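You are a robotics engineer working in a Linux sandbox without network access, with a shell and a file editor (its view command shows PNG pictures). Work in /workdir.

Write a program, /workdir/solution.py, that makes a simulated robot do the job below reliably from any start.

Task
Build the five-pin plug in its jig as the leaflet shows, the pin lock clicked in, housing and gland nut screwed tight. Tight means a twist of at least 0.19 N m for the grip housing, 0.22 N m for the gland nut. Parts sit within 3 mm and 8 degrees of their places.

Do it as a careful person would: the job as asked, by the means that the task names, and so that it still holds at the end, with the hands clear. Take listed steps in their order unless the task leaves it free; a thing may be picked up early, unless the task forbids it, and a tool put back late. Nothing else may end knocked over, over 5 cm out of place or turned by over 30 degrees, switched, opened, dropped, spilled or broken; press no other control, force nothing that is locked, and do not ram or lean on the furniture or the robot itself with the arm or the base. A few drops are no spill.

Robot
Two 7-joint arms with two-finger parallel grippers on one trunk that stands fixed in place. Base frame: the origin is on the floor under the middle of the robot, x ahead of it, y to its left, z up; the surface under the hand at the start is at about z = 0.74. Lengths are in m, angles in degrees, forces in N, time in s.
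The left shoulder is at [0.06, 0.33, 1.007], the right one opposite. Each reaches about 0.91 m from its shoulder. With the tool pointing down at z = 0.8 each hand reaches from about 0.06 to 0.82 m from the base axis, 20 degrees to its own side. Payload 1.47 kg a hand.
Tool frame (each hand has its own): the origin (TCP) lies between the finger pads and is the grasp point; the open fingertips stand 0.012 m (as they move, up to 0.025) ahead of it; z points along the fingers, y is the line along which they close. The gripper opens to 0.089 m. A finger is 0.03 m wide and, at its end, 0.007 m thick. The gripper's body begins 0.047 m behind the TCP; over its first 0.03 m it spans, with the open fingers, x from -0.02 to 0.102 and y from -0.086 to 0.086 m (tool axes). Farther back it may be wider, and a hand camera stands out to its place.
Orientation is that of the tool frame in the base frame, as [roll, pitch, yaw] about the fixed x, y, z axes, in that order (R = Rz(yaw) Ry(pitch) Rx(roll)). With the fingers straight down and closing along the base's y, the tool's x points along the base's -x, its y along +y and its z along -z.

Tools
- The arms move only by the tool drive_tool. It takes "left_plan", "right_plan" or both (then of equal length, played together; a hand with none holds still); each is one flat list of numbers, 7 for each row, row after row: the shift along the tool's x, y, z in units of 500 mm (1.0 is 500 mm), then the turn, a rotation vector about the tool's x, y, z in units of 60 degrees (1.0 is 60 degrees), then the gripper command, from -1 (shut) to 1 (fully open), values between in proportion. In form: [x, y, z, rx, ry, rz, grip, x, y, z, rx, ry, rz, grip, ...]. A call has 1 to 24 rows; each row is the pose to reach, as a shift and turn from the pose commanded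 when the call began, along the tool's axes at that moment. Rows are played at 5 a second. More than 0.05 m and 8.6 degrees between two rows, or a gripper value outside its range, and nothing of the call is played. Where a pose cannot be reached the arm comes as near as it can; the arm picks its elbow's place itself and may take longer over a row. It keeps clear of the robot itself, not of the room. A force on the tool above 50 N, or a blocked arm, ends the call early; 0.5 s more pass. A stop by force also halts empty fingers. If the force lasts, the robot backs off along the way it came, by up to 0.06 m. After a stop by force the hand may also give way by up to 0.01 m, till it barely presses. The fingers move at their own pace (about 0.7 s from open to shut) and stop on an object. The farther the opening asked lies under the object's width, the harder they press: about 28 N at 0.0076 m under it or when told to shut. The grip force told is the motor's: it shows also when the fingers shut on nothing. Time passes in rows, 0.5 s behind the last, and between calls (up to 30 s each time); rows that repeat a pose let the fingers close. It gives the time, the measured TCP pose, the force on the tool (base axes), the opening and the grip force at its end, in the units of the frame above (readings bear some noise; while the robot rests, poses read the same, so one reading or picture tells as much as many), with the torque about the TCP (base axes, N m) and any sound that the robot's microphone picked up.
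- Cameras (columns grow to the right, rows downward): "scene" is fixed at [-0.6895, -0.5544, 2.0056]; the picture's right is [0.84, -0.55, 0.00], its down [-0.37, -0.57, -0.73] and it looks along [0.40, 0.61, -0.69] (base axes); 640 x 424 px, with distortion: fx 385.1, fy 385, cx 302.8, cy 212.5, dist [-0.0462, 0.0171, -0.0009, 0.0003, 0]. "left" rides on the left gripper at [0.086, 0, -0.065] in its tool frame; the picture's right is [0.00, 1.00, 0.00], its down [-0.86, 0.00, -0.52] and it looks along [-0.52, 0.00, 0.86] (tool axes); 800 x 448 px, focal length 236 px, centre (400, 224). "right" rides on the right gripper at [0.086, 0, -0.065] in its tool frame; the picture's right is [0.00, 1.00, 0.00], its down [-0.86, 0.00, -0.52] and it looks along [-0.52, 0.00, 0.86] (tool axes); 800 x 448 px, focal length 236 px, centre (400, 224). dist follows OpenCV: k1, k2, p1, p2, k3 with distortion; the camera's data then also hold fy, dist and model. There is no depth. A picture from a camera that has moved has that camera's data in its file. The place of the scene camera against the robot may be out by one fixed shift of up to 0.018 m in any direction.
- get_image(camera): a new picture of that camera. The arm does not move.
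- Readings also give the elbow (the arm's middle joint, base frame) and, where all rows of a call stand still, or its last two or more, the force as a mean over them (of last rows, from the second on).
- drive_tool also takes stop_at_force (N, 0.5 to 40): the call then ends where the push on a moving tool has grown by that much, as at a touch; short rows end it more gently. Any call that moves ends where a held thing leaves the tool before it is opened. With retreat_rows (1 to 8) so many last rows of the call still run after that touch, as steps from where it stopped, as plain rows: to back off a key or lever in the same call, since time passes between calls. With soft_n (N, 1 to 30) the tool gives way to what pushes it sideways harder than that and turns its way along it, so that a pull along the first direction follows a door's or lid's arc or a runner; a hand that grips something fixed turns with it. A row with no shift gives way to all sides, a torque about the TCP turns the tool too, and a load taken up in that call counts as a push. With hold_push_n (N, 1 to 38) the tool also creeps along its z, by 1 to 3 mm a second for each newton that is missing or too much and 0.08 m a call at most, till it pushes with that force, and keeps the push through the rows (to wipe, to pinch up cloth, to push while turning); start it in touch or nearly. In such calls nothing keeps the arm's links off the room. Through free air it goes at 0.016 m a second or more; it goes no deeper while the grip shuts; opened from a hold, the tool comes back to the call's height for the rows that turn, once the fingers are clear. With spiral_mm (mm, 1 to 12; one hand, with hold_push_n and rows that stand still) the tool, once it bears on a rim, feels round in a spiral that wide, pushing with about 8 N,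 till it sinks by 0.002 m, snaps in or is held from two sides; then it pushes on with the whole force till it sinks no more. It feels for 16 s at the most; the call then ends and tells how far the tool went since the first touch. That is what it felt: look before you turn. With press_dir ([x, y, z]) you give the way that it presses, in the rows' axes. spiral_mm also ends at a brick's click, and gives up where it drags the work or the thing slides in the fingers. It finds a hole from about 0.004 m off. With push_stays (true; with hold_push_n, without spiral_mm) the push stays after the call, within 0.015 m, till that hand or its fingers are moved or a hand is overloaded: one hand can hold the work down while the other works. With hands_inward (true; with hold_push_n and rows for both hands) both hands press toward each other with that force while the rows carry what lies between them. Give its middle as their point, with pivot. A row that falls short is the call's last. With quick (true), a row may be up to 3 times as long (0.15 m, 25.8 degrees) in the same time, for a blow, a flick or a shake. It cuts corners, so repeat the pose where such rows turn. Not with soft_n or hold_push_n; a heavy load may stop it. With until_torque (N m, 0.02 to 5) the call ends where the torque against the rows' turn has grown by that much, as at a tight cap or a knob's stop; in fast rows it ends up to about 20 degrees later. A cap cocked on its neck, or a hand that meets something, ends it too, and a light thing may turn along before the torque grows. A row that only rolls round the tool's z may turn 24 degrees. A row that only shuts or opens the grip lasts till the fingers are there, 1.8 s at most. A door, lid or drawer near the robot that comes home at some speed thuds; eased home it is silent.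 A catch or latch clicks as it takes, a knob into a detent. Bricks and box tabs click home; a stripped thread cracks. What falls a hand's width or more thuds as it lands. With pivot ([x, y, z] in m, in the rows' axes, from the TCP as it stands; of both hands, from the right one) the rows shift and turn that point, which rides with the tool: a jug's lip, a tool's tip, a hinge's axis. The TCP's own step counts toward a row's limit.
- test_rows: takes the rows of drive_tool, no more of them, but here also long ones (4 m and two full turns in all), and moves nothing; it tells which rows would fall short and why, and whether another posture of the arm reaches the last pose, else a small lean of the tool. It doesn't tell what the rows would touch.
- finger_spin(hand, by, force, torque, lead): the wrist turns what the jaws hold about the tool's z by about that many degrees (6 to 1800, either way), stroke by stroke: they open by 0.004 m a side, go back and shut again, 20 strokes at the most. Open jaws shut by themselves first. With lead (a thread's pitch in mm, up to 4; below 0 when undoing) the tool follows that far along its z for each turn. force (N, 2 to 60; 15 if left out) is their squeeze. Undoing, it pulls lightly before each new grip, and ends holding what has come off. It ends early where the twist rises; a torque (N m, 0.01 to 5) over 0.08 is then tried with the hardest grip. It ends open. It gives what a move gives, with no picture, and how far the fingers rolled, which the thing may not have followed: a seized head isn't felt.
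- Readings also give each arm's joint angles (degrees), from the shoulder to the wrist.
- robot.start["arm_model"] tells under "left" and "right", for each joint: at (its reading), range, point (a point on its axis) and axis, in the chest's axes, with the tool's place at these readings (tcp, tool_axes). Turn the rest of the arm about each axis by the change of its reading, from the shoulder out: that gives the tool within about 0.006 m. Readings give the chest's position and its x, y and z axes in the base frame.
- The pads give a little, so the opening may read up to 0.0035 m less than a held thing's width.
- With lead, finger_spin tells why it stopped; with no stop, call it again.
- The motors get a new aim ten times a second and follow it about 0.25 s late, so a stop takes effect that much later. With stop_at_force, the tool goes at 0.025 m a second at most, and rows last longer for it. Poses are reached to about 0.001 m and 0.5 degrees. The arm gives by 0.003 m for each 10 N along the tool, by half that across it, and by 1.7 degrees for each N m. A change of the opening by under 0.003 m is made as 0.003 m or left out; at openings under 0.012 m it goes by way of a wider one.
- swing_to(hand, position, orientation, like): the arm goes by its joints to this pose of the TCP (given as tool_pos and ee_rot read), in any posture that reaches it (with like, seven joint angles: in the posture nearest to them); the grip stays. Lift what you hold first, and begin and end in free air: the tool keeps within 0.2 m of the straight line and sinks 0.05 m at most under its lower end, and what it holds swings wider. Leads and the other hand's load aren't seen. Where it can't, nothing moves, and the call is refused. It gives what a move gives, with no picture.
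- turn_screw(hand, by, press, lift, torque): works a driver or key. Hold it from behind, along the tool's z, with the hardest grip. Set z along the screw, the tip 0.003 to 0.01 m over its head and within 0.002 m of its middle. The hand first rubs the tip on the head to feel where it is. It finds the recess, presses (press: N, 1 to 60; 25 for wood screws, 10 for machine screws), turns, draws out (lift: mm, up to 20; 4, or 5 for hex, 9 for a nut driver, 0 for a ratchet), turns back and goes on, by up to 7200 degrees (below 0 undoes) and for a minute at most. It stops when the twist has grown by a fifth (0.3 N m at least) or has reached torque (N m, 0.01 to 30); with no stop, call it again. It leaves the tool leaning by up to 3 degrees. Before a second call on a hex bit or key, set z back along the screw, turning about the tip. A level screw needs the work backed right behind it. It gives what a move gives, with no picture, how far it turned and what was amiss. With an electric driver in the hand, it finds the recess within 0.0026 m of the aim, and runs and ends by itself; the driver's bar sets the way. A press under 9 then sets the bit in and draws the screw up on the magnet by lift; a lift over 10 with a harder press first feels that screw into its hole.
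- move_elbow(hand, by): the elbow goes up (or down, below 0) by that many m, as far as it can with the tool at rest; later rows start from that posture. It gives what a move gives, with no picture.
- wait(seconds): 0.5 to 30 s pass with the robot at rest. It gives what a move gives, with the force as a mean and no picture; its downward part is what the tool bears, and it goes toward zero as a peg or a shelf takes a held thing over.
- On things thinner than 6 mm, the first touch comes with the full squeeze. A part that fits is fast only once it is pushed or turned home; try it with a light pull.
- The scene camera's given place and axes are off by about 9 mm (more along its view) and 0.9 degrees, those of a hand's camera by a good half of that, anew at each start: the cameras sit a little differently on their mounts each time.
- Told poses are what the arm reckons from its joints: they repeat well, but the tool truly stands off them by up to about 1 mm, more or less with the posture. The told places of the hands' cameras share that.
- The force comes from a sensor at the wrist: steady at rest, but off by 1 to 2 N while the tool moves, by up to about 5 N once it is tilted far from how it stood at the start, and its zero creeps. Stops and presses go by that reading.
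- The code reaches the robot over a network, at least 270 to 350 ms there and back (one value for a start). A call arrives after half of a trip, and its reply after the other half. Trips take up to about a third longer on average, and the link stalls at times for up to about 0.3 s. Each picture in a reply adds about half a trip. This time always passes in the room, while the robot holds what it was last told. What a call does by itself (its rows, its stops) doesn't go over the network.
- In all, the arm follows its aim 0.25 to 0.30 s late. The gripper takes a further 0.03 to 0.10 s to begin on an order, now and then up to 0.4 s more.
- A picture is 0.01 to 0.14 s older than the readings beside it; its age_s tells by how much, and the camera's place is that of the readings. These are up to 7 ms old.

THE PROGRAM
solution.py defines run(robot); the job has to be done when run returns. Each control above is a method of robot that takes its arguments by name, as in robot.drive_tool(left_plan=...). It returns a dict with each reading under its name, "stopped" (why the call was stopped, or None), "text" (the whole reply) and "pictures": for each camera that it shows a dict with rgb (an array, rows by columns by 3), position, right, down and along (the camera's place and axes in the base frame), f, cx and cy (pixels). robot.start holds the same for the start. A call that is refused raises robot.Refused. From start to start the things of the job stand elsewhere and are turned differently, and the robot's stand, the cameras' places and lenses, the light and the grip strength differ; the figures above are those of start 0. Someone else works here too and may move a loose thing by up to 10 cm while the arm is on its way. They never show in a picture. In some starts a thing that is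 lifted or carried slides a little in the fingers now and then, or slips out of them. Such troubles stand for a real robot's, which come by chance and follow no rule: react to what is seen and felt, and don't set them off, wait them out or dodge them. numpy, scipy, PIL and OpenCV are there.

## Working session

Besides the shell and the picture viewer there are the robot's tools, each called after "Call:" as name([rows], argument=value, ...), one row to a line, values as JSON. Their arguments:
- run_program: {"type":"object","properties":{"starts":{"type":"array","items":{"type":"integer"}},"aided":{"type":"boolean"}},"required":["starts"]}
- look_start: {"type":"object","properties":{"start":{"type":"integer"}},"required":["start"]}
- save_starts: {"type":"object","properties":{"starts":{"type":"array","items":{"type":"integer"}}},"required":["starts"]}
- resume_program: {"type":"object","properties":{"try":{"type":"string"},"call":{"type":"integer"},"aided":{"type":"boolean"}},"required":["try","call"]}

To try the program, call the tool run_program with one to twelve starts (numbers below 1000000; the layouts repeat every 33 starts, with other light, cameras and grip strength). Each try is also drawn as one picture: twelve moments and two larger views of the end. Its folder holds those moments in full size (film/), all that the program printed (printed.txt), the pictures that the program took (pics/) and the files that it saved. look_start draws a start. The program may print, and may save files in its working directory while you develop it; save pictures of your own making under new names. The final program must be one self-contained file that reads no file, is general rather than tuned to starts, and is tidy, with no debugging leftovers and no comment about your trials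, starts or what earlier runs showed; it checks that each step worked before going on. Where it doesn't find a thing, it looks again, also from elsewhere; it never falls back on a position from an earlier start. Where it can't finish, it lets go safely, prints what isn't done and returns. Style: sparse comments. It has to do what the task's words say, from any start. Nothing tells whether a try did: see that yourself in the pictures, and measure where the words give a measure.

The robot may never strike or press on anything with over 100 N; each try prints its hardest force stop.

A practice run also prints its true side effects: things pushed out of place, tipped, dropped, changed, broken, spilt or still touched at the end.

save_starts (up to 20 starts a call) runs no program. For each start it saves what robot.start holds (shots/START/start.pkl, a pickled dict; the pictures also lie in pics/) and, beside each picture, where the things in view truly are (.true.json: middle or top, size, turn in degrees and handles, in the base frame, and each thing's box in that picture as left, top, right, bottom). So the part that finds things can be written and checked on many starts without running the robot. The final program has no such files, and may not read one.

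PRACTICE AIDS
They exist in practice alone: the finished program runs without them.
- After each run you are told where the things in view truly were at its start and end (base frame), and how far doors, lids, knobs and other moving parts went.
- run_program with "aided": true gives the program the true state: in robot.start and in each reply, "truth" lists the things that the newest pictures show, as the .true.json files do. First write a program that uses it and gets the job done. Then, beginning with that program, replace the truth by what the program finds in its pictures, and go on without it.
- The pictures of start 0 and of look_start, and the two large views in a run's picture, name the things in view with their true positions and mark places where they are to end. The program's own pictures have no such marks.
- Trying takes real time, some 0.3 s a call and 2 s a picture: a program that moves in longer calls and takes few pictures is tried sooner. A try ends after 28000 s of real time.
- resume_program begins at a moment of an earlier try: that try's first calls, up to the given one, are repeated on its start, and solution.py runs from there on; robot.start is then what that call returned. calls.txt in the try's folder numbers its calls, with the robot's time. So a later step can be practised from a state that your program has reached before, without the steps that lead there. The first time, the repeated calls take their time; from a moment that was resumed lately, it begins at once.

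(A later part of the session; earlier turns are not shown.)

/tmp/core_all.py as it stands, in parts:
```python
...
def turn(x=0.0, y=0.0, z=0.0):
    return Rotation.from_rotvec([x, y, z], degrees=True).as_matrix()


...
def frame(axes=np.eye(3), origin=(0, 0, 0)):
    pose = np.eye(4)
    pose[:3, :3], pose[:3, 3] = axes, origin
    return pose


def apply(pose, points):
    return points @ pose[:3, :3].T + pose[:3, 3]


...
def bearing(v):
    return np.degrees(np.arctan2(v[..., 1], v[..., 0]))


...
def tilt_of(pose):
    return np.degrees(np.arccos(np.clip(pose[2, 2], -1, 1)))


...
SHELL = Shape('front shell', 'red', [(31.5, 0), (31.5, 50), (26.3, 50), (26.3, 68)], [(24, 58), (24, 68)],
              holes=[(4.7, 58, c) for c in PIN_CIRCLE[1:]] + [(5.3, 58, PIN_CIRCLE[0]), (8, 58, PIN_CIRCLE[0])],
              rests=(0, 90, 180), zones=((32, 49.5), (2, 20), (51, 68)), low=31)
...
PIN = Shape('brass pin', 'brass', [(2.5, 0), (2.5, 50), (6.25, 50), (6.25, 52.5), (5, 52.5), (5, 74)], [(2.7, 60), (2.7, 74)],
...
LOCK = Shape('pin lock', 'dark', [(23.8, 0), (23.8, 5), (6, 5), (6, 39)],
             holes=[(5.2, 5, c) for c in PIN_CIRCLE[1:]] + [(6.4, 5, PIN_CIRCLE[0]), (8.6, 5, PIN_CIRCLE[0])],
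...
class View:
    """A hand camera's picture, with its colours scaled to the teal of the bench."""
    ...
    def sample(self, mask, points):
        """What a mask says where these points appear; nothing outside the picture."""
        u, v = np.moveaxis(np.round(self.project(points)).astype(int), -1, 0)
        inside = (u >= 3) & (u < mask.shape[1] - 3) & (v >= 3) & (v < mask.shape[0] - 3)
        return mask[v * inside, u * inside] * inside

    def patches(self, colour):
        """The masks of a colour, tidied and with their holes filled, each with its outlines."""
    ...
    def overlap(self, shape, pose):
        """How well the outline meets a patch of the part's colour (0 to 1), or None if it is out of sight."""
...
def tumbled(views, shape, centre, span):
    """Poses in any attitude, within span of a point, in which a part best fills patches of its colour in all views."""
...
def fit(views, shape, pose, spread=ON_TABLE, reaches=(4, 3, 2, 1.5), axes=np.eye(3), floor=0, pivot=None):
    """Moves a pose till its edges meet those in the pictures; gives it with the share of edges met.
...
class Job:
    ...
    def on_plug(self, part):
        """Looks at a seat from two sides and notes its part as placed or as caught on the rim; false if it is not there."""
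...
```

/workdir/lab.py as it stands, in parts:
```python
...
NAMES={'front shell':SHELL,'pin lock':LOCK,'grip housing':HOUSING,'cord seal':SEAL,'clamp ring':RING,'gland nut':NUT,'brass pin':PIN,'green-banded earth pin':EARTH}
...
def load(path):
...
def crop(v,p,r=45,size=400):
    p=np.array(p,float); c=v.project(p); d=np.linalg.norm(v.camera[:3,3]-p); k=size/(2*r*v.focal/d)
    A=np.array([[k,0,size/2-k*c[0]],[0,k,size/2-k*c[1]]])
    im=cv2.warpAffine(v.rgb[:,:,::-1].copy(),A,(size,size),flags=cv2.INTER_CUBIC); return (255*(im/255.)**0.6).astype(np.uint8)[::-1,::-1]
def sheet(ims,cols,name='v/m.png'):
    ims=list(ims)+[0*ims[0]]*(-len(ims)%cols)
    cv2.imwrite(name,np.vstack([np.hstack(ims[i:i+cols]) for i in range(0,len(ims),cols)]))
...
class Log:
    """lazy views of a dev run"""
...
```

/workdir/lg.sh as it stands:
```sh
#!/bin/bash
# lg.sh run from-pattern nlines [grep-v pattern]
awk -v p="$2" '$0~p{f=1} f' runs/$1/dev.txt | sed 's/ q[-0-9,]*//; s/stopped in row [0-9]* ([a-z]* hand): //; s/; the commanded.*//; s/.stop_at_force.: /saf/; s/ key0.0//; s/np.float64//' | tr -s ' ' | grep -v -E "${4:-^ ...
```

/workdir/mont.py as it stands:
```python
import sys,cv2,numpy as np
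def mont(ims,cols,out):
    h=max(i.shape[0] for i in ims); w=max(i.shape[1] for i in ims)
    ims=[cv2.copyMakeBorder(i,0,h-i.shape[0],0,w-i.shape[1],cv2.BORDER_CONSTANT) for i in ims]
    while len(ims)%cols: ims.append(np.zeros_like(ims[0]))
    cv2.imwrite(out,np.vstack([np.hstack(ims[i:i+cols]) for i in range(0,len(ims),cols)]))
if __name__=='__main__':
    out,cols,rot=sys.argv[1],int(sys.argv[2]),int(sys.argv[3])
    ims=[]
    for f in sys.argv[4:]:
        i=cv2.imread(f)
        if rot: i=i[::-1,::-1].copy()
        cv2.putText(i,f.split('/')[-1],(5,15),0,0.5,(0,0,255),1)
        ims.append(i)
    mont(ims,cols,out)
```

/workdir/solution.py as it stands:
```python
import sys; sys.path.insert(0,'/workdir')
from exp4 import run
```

```bash
cd /workdir; ./lg.sh 030_start18 'INJECT cord' 900 '^ \. ' | grep -E "ONPLUG|colour|fit cord|!!!" | cut -c1-130 | head -50 | awk '/fit/{n++; if(n>4)next} /ONPLUG/{n=0} /colour/{c=c" "$2; next} {print $0, c; c=""}'; ./lg.sh 030_start17 'INJECT pin lock' 900 '^ \. ' | grep -E "ONPLUG|!!!|pick|INHAND" | cut -c1-150 | head
```

```text
!!! INJECT cord seal [ -0. 1. 246.] 
!!! While putting in the cord seal: the cord seal slipped out of the fingers 
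!!! LANDED cord seal [ 65. -123. 12.] tilt 90 yaw 36.0 #571 
 fit cord seal v2 #572 share 0.33 at [629.8 99.8 895.8] moved [-0.2 0.1 -1.2] tilt 0.1 x179.7 err[-65.2 122.8 154. ] key115.1 true 
 fit cord seal v2 #572 share 0.50 at [631.3 100.8 892.9] moved [ 0. 0.2 -4.2] tilt 8.6 x179.7 err[-64.9 122.9 151. ] key179.1 true  0.90 0.88
 fit cord seal v2 #572 share 0.46 at [630.8 93.4 897.7] moved [-0. -2.5 -4. ] tilt 22.5 x179.7 err[-65. 120.2 155.2] key65.3 truet  1.00 1.00
 fit cord seal v2 #572 share 0.32 at [628.5 97.8 902.4] moved [-0.5 -0.4 -2.7] tilt 10.1 x179.1 err[-65.5 122.3 160.5] key20.4 tru  1.00 0.67
 > ONPLUG cord seal True NOT PLACED  0.88 0.86 0.88 0.86
 fit cord seal v1 #573 share 0.44 at [628.1 108.2 893.3] moved [-1.7 -0.3 -0.2] tilt 64.6 x29.1 err[-66.8 121.9 145.7] key-125.1 t 
 fit cord seal v2 #574 share 0.41 at [628.3 107.9 893. ] moved [ 0.1 -0.3 -0.4] tilt 64.9 x28.3 err[-66.7 121.6 145.3] key-125.7 t 
 fit cord seal v1 #574 share 0.38 at [628.3 107.9 893. ] moved [-0. -0. -0.] tilt 64.9 x28.3 err[-66.7 121.6 145.3] key-125.7 true 
!!! While putting in the cord seal: the cord seal was not gripped 
 fit cord seal v2 #576 share 0.38 at [629.8 99.8 896.2] moved [-0.2 0.1 -0.8] tilt 0.1 x179.6 err[-65.2 122.8 154.4] key85.1 truet 
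!!! INJECT pin lock [ 1. -1. 185.]
!!! While putting in the pin lock: the pin lock slipped out of the fingers
!!! LANDED pin lock [-19. -3. 113.] tilt 0 yaw -95.0 #185
 > ONPLUG pin lock True NOT PLACED
 > t1168.8 pick pin lock [630. 49. 829.] tilt 3
 > ONPLUG pin lock True NOT PLACED
 > t1191.7 pick pin lock [630. 49. 820.] tilt 2
 > ONPLUG pin lock True placed
!!! While clicking the pin lock in: the pin lock did not click
!!! While clicking the pin lock in: the stem of the pin lock was not felt
```

```bash
cd /workdir; cat > t8.py <<'E'
from lab import *
ims=[]
V=Log('030_start18'); p=np.array([630,100,905.]); ims+=[crop(V[i],p,40) for i in (571,572)]
m=V[572]; im=m.rgb; m.rgb=np.where(m.masks['dark'][0][...,None],np.uint8([255,0,255]),im); ims+=[crop(m,p,40)]; m.rgb=im
del V
V=Log('030_start17'); p=np.array([630,50,830.]); ims+=[crop(V[i],p,55) for i in (55,185,186)]
del V
V=Log('030_start19'); p=np.array([629,-8,797.]); ims+=[crop(V[i],p,70) for i in (24,25)]
print([t for t in V[25].truth if 'shell' in t['name']])
for n,q,s,_,k in V[25].fits: print(round(s,2),np.round(apply(q,SHELL.middle)),round(tilt_of(q)),round(bearing(q[:3,2])),[round(V[i].overlap(SHELL,q) or 0,2) for i in (24,25)])
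sheet(ims,4)
E
python t8.py
```

```text
[{'name': 'front shell', 'centre': [0.63, -0.008, 0.796], 'size': [0.063, 0.067, 0.068], 'yaw': -96.0, 'tilt': 79, 'foot_top_z': [0.757, 0.836]}]
0.16 [630.  -1. 787.] 0 23 [np.float64(0.75), np.float64(0.69)]
0.17 [630.   1. 792.] 3 -4 [np.float64(0.76), np.float64(0.71)]
0.17 [630.   0. 792.] 3 44 [np.float64(0.77), np.float64(0.73)]
0.16 [630.   0. 795.] 3 72 [np.float64(0.76), np.float64(0.75)]
0.17 [630.  -2. 797.] 5 87 [np.float64(0.77), np.float64(0.77)]
0.2 [630.   2. 803.] 3 -39 [np.float64(0.68), np.float64(0.76)]
0.19 [630.  -0. 807.] 3 55 [np.float64(0.67), np.float64(0.78)]
0.21 [631.  -1. 808.] 5 78 [np.float64(0.69), np.float64(0.77)]
0.22 [629. -11. 786.] 20 -15 [np.float64(0.71), np.float64(0.76)]
0.4 [631. -21. 782.] 161 -123 [np.float64(0.74), np.float64(0.68)]
0.2 [630.  -9. 793.] 24 66 [np.float64(0.87), np.float64(0.72)]
0.41 [627.  -6. 792.] 156 -128 [np.float64(0.8), np.float64(0.79)]
```

View /workdir/v/m.png

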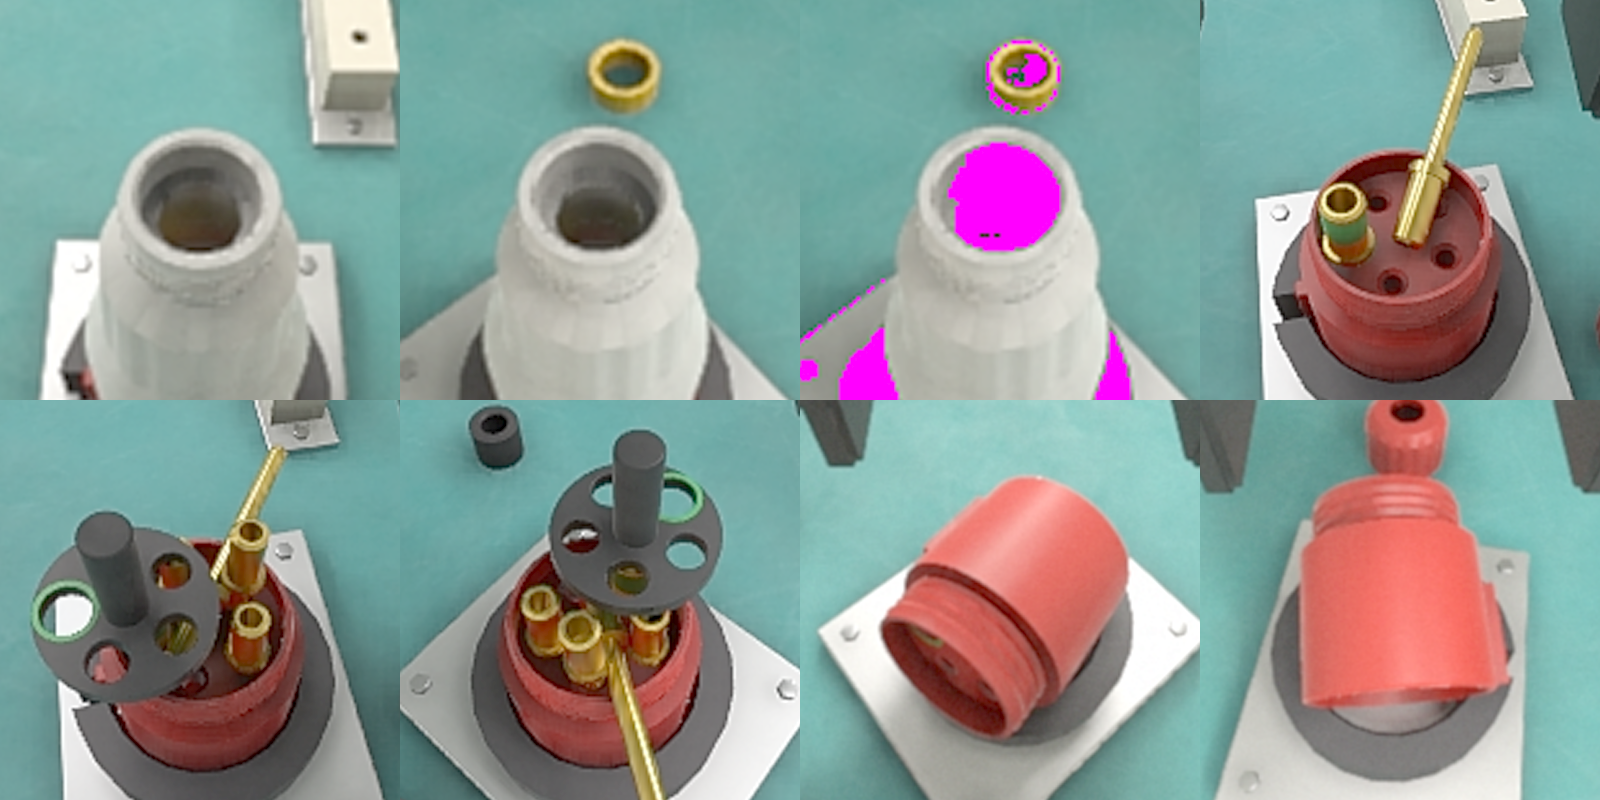

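```bash
cd /workdir; cat > t10.py <<'E'
from lab import *
import copy
cases=[]
for run,i,shape in [('028_start0',25,SHELL),('028_start5',26,SHELL),('029_start12',25,SHELL),('029_start17',25,SHELL),('030_start16',25,SHELL),('030_start17',25,SHELL),('030_start18',25,SHELL),('030_start19',25,SHELL),('030_start17',186,LOCK),('030_start17',56,PIN),('030_start18',42,PIN),('028_start8',127,PIN)]:
    V=Log(run); T=[t for v in (V[i-1],V[i]) for t in v.truth if t['name']==shape.name and (t['tilt']>10 or shape is LOCK)]
    print(run,T[0]['centre'],T[0]['tilt'],T[0]['yaw'],V[i].on_plug and V[i].on_plug[0])
    cases.append((run,shape.name,[V[i-1],V[i]],T[0],V[i].on_plug[3])); del V
import __main__,lab
pickle.dump([(r,n,[v.__dict__ for v in vs],t,h) for r,n,vs,t,h in cases],open('v/tumbled.pkl','wb'))
E
python t10.py
```

```text
028_start0 [0.636, 0.105, 0.798] 65 -79.0 0
028_start5 [0.631, -0.009, 0.797] 27 -91.0 0
029_start12 [0.635, -0.01, 0.798] 55 -120.0 0
029_start17 [0.629, 0.041, 0.796] 60 -116.0 0
030_start16 [0.633, -0.007, 0.798] 79 -132.0 0
030_start17 [0.629, 0.042, 0.796] 62 -115.0 0
030_start18 [0.633, 0.092, 0.798] 79 -141.0 0
030_start19 [0.63, -0.008, 0.796] 79 -96.0 0
030_start17 [0.611, 0.047, 0.853] 0 -95.0 6
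030_start17 [0.648, 0.075, 0.825] 107 16.0 2
030_start18 [0.684, 0.147, 0.755] 107 -93.0 2
028_start8 [0.672, 0.0, 0.75] 78 -146.0 2
```

```bash
cd /workdir; cat > t11.py <<'E'
from lab import *
C=pickle.load(open('v/tumbled.pkl','rb'))
def mk(d): v=View.__new__(View); v.__dict__=d; return v
def directions(n):
    k=np.arange(n); return [turn(z=137.5*i)@turn(y=np.degrees(np.arccos(1-(2*i+1)/n))) for i in k]
for run,name,vs,t,home in C[:9]:
    views=[mk(d) for d in vs]; shape=NAMES[name]; t0=time.time()
    c=np.r_[home[:2,3],(774 if shape is SHELL else 834)+shape.radius]
    mid=apply(tumbled(views,shape,c,np.array([55,55,30]))[0],shape.middle)
    res=[]
    for A in directions(60):
        p,s=fit(views,shape,frame(A,mid-A@shape.middle),(6,6,6,15,15,15),(10,8,6,4,3,2,1.5))
        res.append((s,min(v.overlap(shape,p) or 0 for v in views),p))
    res.sort(key=lambda r:-r[0]-r[1])
    print(run,t['tilt'],np.round(mid-np.array(t['centre'])*1e3),' | '.join(f"{s:.2f} {o:.2f} t{tilt_of(p):.0f} d{bearing(p[:3,2]):.0f} {np.abs(apply(p,shape.middle)-np.array(t['centre'])*1e3).max():.0f}" for s,o,p in res[:4]),round(time.time()-t0))
E
python t11.py
```

```text
028_start0 65 [-1. -2. -7.] 0.65 0.95 t65 d29 2 | 0.31 0.88 t78 d32 11 | 0.31 0.86 t110 d-138 5 | 0.29 0.85 t111 d-167 3 3
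028_start5 27 [ 1.  0. -5.] 0.70 0.89 t26 d-67 2 | 0.47 0.81 t158 d94 8 | 0.39 0.83 t153 d131 7 | 0.35 0.84 t37 d-34 1 4
029_start12 55 [  1.  -8. -18.] 0.42 0.72 t164 d-179 27 | 0.40 0.73 t52 d-58 10 | 0.25 0.83 t99 d-59 18 | 0.32 0.75 t148 d150 19 3
029_start17 60 [ 0.  3. -5.] 0.61 0.93 t62 d-68 2 | 0.43 0.88 t110 d108 4 | 0.32 0.86 t62 d-53 6 | 0.32 0.85 t52 d-61 6 3
030_start16 79 [  4.  -5. -16.] 0.45 0.93 t79 d-50 2 | 0.44 0.80 t94 d-54 11 | 0.44 0.79 t99 d130 8 | 0.45 0.77 t134 d-77 2 3
030_start17 62 [ 1.  2. -5.] 0.72 0.94 t62 d-65 1 | 0.34 0.90 t52 d-60 3 | 0.34 0.89 t108 d110 4 | 0.34 0.89 t64 d-55 4 3
030_start18 79 [-0.  2. -5.] 0.72 0.94 t79 d-61 2 | 0.70 0.94 t78 d-61 1 | 0.34 0.88 t90 d114 5 | 0.37 0.85 t108 d-69 4 3
030_start19 79 [  0.  -6. -11.] 0.56 0.88 t78 d-76 2 | 0.43 0.76 t155 d-81 10 | 0.30 0.81 t124 d-76 2 | 0.31 0.78 t152 d161 9 3
030_start17 0 [  1.  -5. -30.] 0.60 0.71 t174 d-31 34 | 0.43 0.67 t165 d-148 32 | 0.43 0.65 t146 d-149 27 | 0.42 0.61 t151 d60 26 2
```

```bash
cd /workdir; cat > t11.py <<'E'
from lab import *
C=pickle.load(open('v/tumbled.pkl','rb'))
def mk(d): v=View.__new__(View); v.__dict__=d; return v
def tumbled(views, shape, centre, span, seed=0):
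    random = np.random.default_rng(seed)

    def pose_of(x):
        return frame(Rotation.from_rotvec(x[3:]).as_matrix(), x[:3]) @ frame(origin=-shape.middle)

    def overlap(pose):
        return sum(view.overlap(shape, pose) or 0 for view in views) / len(views)

    places = centre + span * random.uniform(-1, 1, (30000, 3))
    depths = [cv2.distanceTransform(np.uint8(view.patches(shape.colour)[0][0]), cv2.DIST_L2, 3) for view in views]
    places = places[np.argsort(-np.min([view.sample(depth, places) for view, depth in zip(views, depths)], axis=0))[:500]]
    swarm = [(overlap(pose_of(x)), x) for x in np.c_[places, Rotation.random(500, random).as_rotvec()]]
    swarm = sorted(swarm, key=first)[-24:]
    for scale in np.geomspace(1, 0.15, 70):
        tries = [x + scale * random.normal(size=6) * [5, 5, 5, 0.25, 0.25, 0.25] for _, x in swarm]
        swarm = [max(row, (overlap(pose_of(x)), x), key=first) for row, x in zip(swarm, tries)]
    return [pose_of(x) @ frame(turn(x=flip), flip / 90 * shape.middle) for _, x in sorted(swarm, key=first)[-12:] for flip in (0, 180)]
for run,name,vs,t,home in C:
    views=[mk(d) for d in vs]; shape=NAMES[name]; t0=time.time()
    c=np.r_[home[:2,3],(774 if shape is SHELL else 834)+shape.radius]; span=np.array([55,55,30])
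    if shape is PIN and t['centre'][2]<0.8: c=np.r_[home[:2,3],760]; span=np.array([90,90,20])
    res=[]
    for st in tumbled(views,shape,c,span):
        p,s=fit(views,shape,st,(4,4,4,8,8,8),(6,4,3,2,1.5))
        res.append((s,min(v.overlap(shape,p) or 0 for v in views),p))
    res.sort(key=lambda r:-r[0]-r[1])
    print(run,name,t['tilt'],' | '.join(f"{s:.2f} {o:.2f} t{tilt_of(p):.0f} d{bearing(p[:3,2]):.0f} {np.abs(apply(p,shape.middle)-np.array(t['centre'])*1e3).max():.0f}" for s,o,p in res[:4]),round(time.time()-t0))
E
python t11.py
```

```text
028_start0 front shell 65 0.66 0.94 t65 d29 2 | 0.65 0.94 t65 d29 2 | 0.65 0.95 t65 d29 2 | 0.65 0.95 t65 d29 2 1
028_start5 front shell 27 0.70 0.89 t26 d-67 2 | 0.69 0.89 t26 d-67 2 | 0.62 0.82 t158 d114 15 | 0.56 0.86 t33 d-65 3 1
029_start12 front shell 55 0.60 0.94 t53 d-58 2 | 0.58 0.94 t53 d-58 2 | 0.58 0.94 t53 d-58 2 | 0.58 0.94 t53 d-58 2 1
029_start17 front shell 60 0.80 0.94 t61 d-67 2 | 0.80 0.93 t61 d-67 2 | 0.80 0.93 t61 d-67 2 | 0.80 0.94 t61 d-67 2 2
030_start16 front shell 79 0.75 0.97 t79 d-50 2 | 0.75 0.97 t79 d-50 2 | 0.73 0.97 t79 d-50 2 | 0.70 0.97 t79 d-50 2 2
030_start17 front shell 62 0.80 0.94 t62 d-65 2 | 0.80 0.94 t62 d-65 1 | 0.80 0.94 t62 d-65 1 | 0.79 0.94 t62 d-65 2 2
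030_start18 front shell 79 0.74 0.94 t79 d-61 2 | 0.72 0.94 t79 d-61 2 | 0.72 0.94 t79 d-61 2 | 0.72 0.94 t79 d-61 1 1
030_start19 front shell 79 0.69 0.88 t79 d-76 2 | 0.69 0.88 t79 d-76 2 | 0.68 0.88 t79 d-76 2 | 0.67 0.88 t79 d-76 2 2
030_start17 pin lock 0 0.81 0.72 t180 d112 33 | 0.73 0.73 t0 d-135 1 | 0.73 0.74 t0 d-126 1 | 0.73 0.72 t175 d-10 34 1
030_start17 brass pin 107 0.66 0.66 t82 d-115 9 | 0.57 0.71 t97 d-118 7 | 0.58 0.68 t79 d-114 7 | 0.58 0.67 t78 d-115 10 1
030_start18 brass pin 107 0.55 0.53 t100 d4 2 | 0.48 0.48 t143 d-163 160 | 0.48 0.48 t144 d-163 160 | 0.44 0.48 t144 d-160 164 1
028_start8 brass pin 78 0.58 0.47 t97 d-92 6 | 0.49 0.48 t120 d84 26 | 0.41 0.49 t17 d-110 21 | 0.47 0.43 t18 d-85 15 1
```

```bash
cd /workdir; ls; wc -l src/*.py; cat mk.sh; cat src/a_geometry.py src/b_shapes.py
```

```text
__pycache__
ba.py
cover.py
cover2.py
dev.py
devrun.py
devstate.py
edit.py
ev.sh
ev2.sh
exp1.py
exp2.py
exp3.py
exp4.py
geo.py
hook.py
lab.py
lg.sh
mk.sh
mont.py
offl.py
pics
replay.py
runs
shots
show.py
solution.py
src
start0
t1.py
t10.py
t11.py
t2.py
t3.py
t4.py
t5.py
t6.py
t7.py
t8.py
t9.py
v
  142 src/a_geometry.py
  122 src/b_shapes.py
  306 src/c_vision.py
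  238 src/d_arm.py
  157 src/e_plan.py
  562 src/f_job.py
 1527 total
#!/bin/bash
# mk.sh dev|final
cd /workdir
if [ "$1" = dev ]; then cp v/stub.py solution.py; else cat src/[a-z]_*.py > solution.py; fi
"""Builds the five-pin plug in its jig. Lengths are in mm, angles in degrees, forces in N.

A "way" is a tool pose (x, y, z, yaw, pitch, roll); without roll the fingers close along a level line.
A part's frame has its origin at the foot, z along the axis and x toward the rib or green mark.
"""
import heapq
import itertools
from contextlib import suppress
from functools import partial

import cv2
import numpy as np
from scipy.optimize import least_squares
from scipy.spatial.transform import Rotation

TABLE = 740.0
UP = np.array([0, 0, 1.0])


class Trouble(Exception):
    pass


# ---------------------------------------------------------------- geometry

def turn(x=0.0, y=0.0, z=0.0):
    return Rotation.from_rotvec([x, y, z], degrees=True).as_matrix()


def rotation_of(axes):
    return Rotation.from_matrix(axes).as_rotvec(degrees=True)


def frame(axes=np.eye(3), origin=(0, 0, 0)):
    pose = np.eye(4)
    pose[:3, :3], pose[:3, 3] = axes, origin
    return pose


def apply(pose, points):
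    return points @ pose[:3, :3].T + pose[:3, 3]


def unapply(pose, points):
    return (points - pose[:3, 3]) @ pose[:3, :3]


def unit(v):
    return v / np.maximum(np.linalg.norm(v, axis=-1, keepdims=True), 1e-9)


def wrap(angle):
    return (angle + 180) % 360 - 180


def bearing(v):
    return np.degrees(np.arctan2(v[..., 1], v[..., 0]))


def heading(angle):
    a = np.radians(angle)
    return np.stack([np.cos(a), np.sin(a), 0 * a], -1)


def tilt_of(pose):
    return np.degrees(np.arccos(np.clip(pose[2, 2], -1, 1)))


def ways_at(points, yaw=0.0, pitch=0.0, roll=0.0):
    return np.stack(np.broadcast_arrays(*np.moveaxis(np.asarray(points, float), -1, 0), yaw, pitch, roll), -1)


def tool_axes(yaw, pitch=0.0, roll=0.0):
    """At yaw 0 the camera is on the robot's side and a positive pitch points the fingers away from it."""
    yaw, pitch, roll = np.broadcast_arrays(yaw, pitch, roll)
    ahead, a, b = heading(yaw), np.radians(pitch)[..., None], np.radians(roll)[..., None]
    up = np.cos(b) * UP - np.sin(b) * heading(yaw + 90)
    x, z = -np.cos(a) * ahead - np.sin(a) * up, np.sin(a) * ahead - np.cos(a) * up
    return np.stack([x, np.cross(z, x), z], -1)


def axes_of(ways):
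    return tool_axes(*np.moveaxis(ways[..., 3:], -1, 0))


def tool_frame(way):
    return frame(axes_of(way), way[:3])


def raised(ways, height):
    """Higher by that much, square to the line along which the fingers close."""
    return ways - height * ways_at(tool_axes(ways[..., 3], 0, ways[..., 5])[..., 2])


def between(a, b, step, swing):
    """Ways from a to b, without a."""
    count = max(np.linalg.norm((b - a)[:3]) / step, np.linalg.norm((b - a)[3:]) / swing)
    return np.linspace(a, b, int(count) + 2)[1:]


def combinations(*choices):
    return np.array(list(itertools.product(*choices))).T


def box_distance(points, low, high):
    gap = np.maximum(np.subtract(low, points), points - high)
    return np.linalg.norm(np.maximum(gap, 0), axis=-1) + np.minimum(gap.max(-1), 0)


def box_points(low, high, step):
    ticks = [np.linspace(a, b, int(abs(b - a) / step) + 2) for a, b in zip(low, high)]
    points = np.stack(np.meshgrid(*ticks), -1).reshape(-1, 3)
    return points[((points == low) | (points == high)).any(1)]


def circle(radius, z, count=24, centre=(0, 0, 0)):
    return radius * heading((np.arange(count) + 0.5) * 360 / count) + z * UP + centre


# ---------------------------------------------------------------- the hand

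def fingertip(opening):
    """How far the fingertips stand ahead of the TCP."""
    return float(np.interp(opening, [22, 45, 67, 89], [24.5, 22.5, 18.5, 12.2]))


def finger_boxes(opening):
    tip, y = fingertip(opening), opening / 2
    knuckle, level = np.interp(opening, [0, 44, 89], [52, 72, 86]), np.interp(opening, [0, 44, 89], [-34, -42, -47])
    boxes = [((-15, y, tip - 5), (15, y + 8, tip)), ((-15, y, tip - 45), (15, y + 14, tip - 5)),
             ((-8, y, level), (8, (y + 14 + knuckle) / 2, tip - 42)), ((-8, y, -90), (8, knuckle, level))]
    return boxes + [((a[0], -b[1], a[2]), (b[0], -a[1], b[2])) for a, b in boxes]


HAND_BOXES = [((-20, -52, -85), (20, 52, -43)), ((-38, -48, -190), (38, 48, -85)),
              ((-58, -16, -118), (-38, 16, -82)), ((80, -22, -100), (110, 22, -60)),
              ((38, -16, -130), (95, 16, -88))]
BODY_POINTS = np.vstack([box_points(*box, 22) for box in HAND_BOXES] + [circle(65, z, 10) for z in (-195, -240, -285)])


def hand_points(opening):
    return np.vstack([box_points(*box, 8 if box[1][0] > 10 else 18) for box in finger_boxes(opening)] + [BODY_POINTS])


# ---------------------------------------------------------------- the things

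class Shape:
    """A turned body: (radius, height) outlines, further visible circles and lines, and how it is gripped.

    rests: tilts at which it can lie; leans: tilts from which it sinks to the nearest of these; zones: heights
    between which the pads can take it, the first for putting it in; low: how near its foot the fingers may come then.
    """

    def __init__(self, name, colour, outer, inner=(), holes=(), lines=(), rests=(0,), leans=(), zones=((0, 0),), low=0):
        self.name, self.colour, self.rests, self.leans, self.low = name, colour, rests, leans, low
        self.zone, *self.other_zones = zones
        self.outer, self.inner = np.array(outer, float), np.array(inner, float).reshape(-1, 2)
        self.holes, self.lines = holes, lines
        self.radius, self.height = self.outer.max(0)
        self.middle = UP * self.height / 2
        self.rings = np.array([circle(r, z) for r, z in self.outer])
        heights = np.r_[self.outer[:, 1], np.arange(5, self.height, 9)]
        self.skin = np.vstack([circle(self.radius_at(z), z, 14) for z in heights])

    def radius_at(self, z):
        return np.interp(z, self.outer[:, 1] + 1e-3 * np.arange(len(self.outer)), self.outer[:, 0])

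    def distance(self, points):
        r, z = np.hypot(points[..., 0], points[..., 1]), points[..., 2]
        best = np.full(r.shape, np.inf)
        for (r0, z0), (r1, z1) in zip(self.outer, self.outer[1:]):
            if z1 > z0:
                out, over = r - np.interp(z, [z0, z1], [r0, r1]), np.maximum(z0 - z, z - z1)
                gap = np.hypot(np.maximum(out, 0), np.maximum(over, 0)) + np.minimum(np.maximum(out, over), 0)
                best = np.minimum(best, gap)
        return best

    def contains(self, points):
        r, z = np.hypot(points[..., 0], points[..., 1]), points[..., 2]
        bore = np.interp(z, self.inner[:, 1], self.inner[:, 0], 0, 0) if len(self.inner) else 0
        return (z > 0.05) & (z < self.height - 0.05) & (r < self.radius_at(z) - 0.1) & (r > bore + 0.1)

    def resting(self, middle, tilt=0.0, toward=0.0):
        axes = turn(z=toward) @ turn(y=tilt)
        origin = np.r_[middle[:2], 0] - axes @ self.middle
        origin[2] = TABLE - (self.outer[:, 1] * axes[2, 2] - self.outer[:, 0] * abs(np.sin(np.radians(tilt)))).min()
        return frame(axes, origin)

    def edges(self, eye, keyed):
        """Points and directions of the edges that show from eye."""
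        rims = [(r, z, np.zeros(3)) for r, z in np.vstack([self.outer, self.inner])] + list(self.holes if keyed else ())
        points, along = [], []
        for r, z, centre in rims:
            ring = circle(1, 0, int(np.clip(2.5 * r, 14, 60)))
            points.append(centre + r * ring + z * UP)
            along.append(np.cross(UP, ring))
        lines = list(self.lines if keyed else ())
        for (r0, z0), (r1, z1) in zip(self.outer, self.outer[1:]):
            if z1 - z0 > 4:
                cosine = (r0 + (r1 - r0) * (eye[2] - z0) / (z1 - z0)) / max(np.hypot(*eye[:2]), 1e-6)
                for sign in (-1, 1) if abs(cosine) < 1 else ():
                    out = heading(bearing(eye) + sign * np.degrees(np.arccos(cosine)))
                    lines.append((r0 * out + z0 * UP, r1 * out + z1 * UP))
        for a, b in lines:
            run = np.linspace(a, b, int(np.linalg.norm(np.subtract(a, b)) / 3) + 3)[1:-1]
            points.append(run)
            along.append(np.tile(unit(np.subtract(b, a)), (len(run), 1)))
        points, along = np.vstack(points), np.vstack(along)
        rays = points[:, None] + unit(eye - points)[:, None] * np.geomspace(1.2, 110, 45)[:, None]
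        shown = ~self.contains(rays).any(1)
        return points[shown], along[shown]


def rectangle(x, y, z):
    corners = [np.array(c, float) for c in ((x, y, z), (-x, y, z), (-x, -y, z), (x, -y, z))]
    return list(zip(corners, corners[1:] + corners[:1]))


PIN_CIRCLE = 15 * heading(72.0 * np.arange(5))
JIG = Shape('jig', 'dark', [(45.5, 12), (45.5, 34)], [(32.3, 12), (32.3, 32.5), (33.8, 34)], lines=rectangle(55, 65, 12))
SHELL = Shape('front shell', 'red', [(31.5, 0), (31.5, 50), (26.3, 50), (26.3, 68)], [(24, 58), (24, 68)],
              holes=[(4.7, 58, c) for c in PIN_CIRCLE[1:]] + [(5.3, 58, PIN_CIRCLE[0]), (8, 58, PIN_CIRCLE[0])],
              rests=(0, 90, 180), zones=((32, 49.5), (2, 20), (51, 68)), low=31)
EARTH = Shape('earth pin', 'brass', [(3.5, 0), (3.5, 55), (7.5, 55), (7.5, 57.5), (6, 57.5), (6, 79)], [(4, 62), (4, 79)],
              rests=(86,), leans=(60,), zones=((64, 79), (25, 50), (2, 25)), low=48)
PIN = Shape('brass pin', 'brass', [(2.5, 0), (2.5, 50), (6.25, 50), (6.25, 52.5), (5, 52.5), (5, 74)], [(2.7, 60), (2.7, 74)],
            rests=(86,), leans=(60,), zones=((59, 74), (25, 45), (2, 25)), low=44)
LOCK = Shape('pin lock', 'dark', [(23.8, 0), (23.8, 5), (6, 5), (6, 39)],
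             holes=[(5.2, 5, c) for c in PIN_CIRCLE[1:]] + [(6.4, 5, PIN_CIRCLE[0]), (8.6, 5, PIN_CIRCLE[0])],
             rests=(0, 117.6), leans=(40,), zones=((14, 39), (0, 5)), low=23)
HOUSING = Shape('grip housing', 'white', [(30.6, 0), (30.6, 30), (25.1, 42), (22.7, 78), (16.4, 85.4), (16.4, 105)],
                [(27.7, 0), (27.7, 20), (12.7, 85), (12.7, 105)], rests=(99.4, 0, 180), zones=((52, 78), (4, 29), (87, 105)), low=30)
SEAL = Shape('cord seal', 'dark', [(12, 0), (12, 20.5)], [(6.3, 0), (6.3, 20.5)], rests=(0, 90), zones=((3, 20.5),), low=10.5)
RING = Shape('clamp ring', 'brass', [(15.6, 0), (15.6, 14)], [(13.5, 0), (12.3, 1.4), (12.3, 14)], rests=(0, 90), zones=((3, 14),), low=2)
NUT = Shape('gland nut', 'red', [(21, 0), (21, 26.5), (17, 32)], [(17, 0), (17, 26), (9.25, 28), (9.25, 32)],
            rests=(0, 90, 180), zones=((4, 26),), low=3)


class Bench:
    """What the hands have to keep clear of; things holds the pose of each part that is known and not in a hand."""

    def __init__(self, jig, rack, leaflet):
        self.jig, self.rack, self.leaflet = jig, rack, leaflet
        self.things = {}

    def gaps(self, points, skip=None):
        """The distance of each point from all but the table; exact only when near."""
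        sheet = unapply(self.leaflet, points)
        face = sheet @ unit(np.array([-265.0, 0, 140]))
        gaps = np.maximum(box_distance(sheet, (0, -212, -50), (195, 212, 267)), face)
        blocks = [(self.jig, 90, lambda p: np.minimum(JIG.distance(p), box_distance(p, (-55, -65, 0), (55, 65, 12)))),
                  (self.rack, 105, lambda p: np.minimum(box_distance(p, (-14, -78, 0), (14, 78, 36)),
                                                        box_distance(p, (-20, -98, 0), (20, 98, 8))))]
        blocks += [(pose, np.hypot(part.shape.radius, part.shape.height), part.shape.distance)
                   for part, pose in self.things.items() if part is not skip]
        for pose, size, distance in blocks:
            near = ((points - pose[:3, 3]) ** 2).sum(-1) < (size + 30) ** 2
            gaps[near] = np.minimum(gaps[near], distance(unapply(pose, points[near])))
        return gaps

    def clearance(self, ways, body, skip=None):
        """For each way, how far the body's points keep from the things and from the table."""
        points = body @ axes_of(ways).transpose(0, 2, 1) + ways[:, None, :3]
        return self.gaps(points, skip).min(1), points[..., 2].min(1) - TABLE
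```

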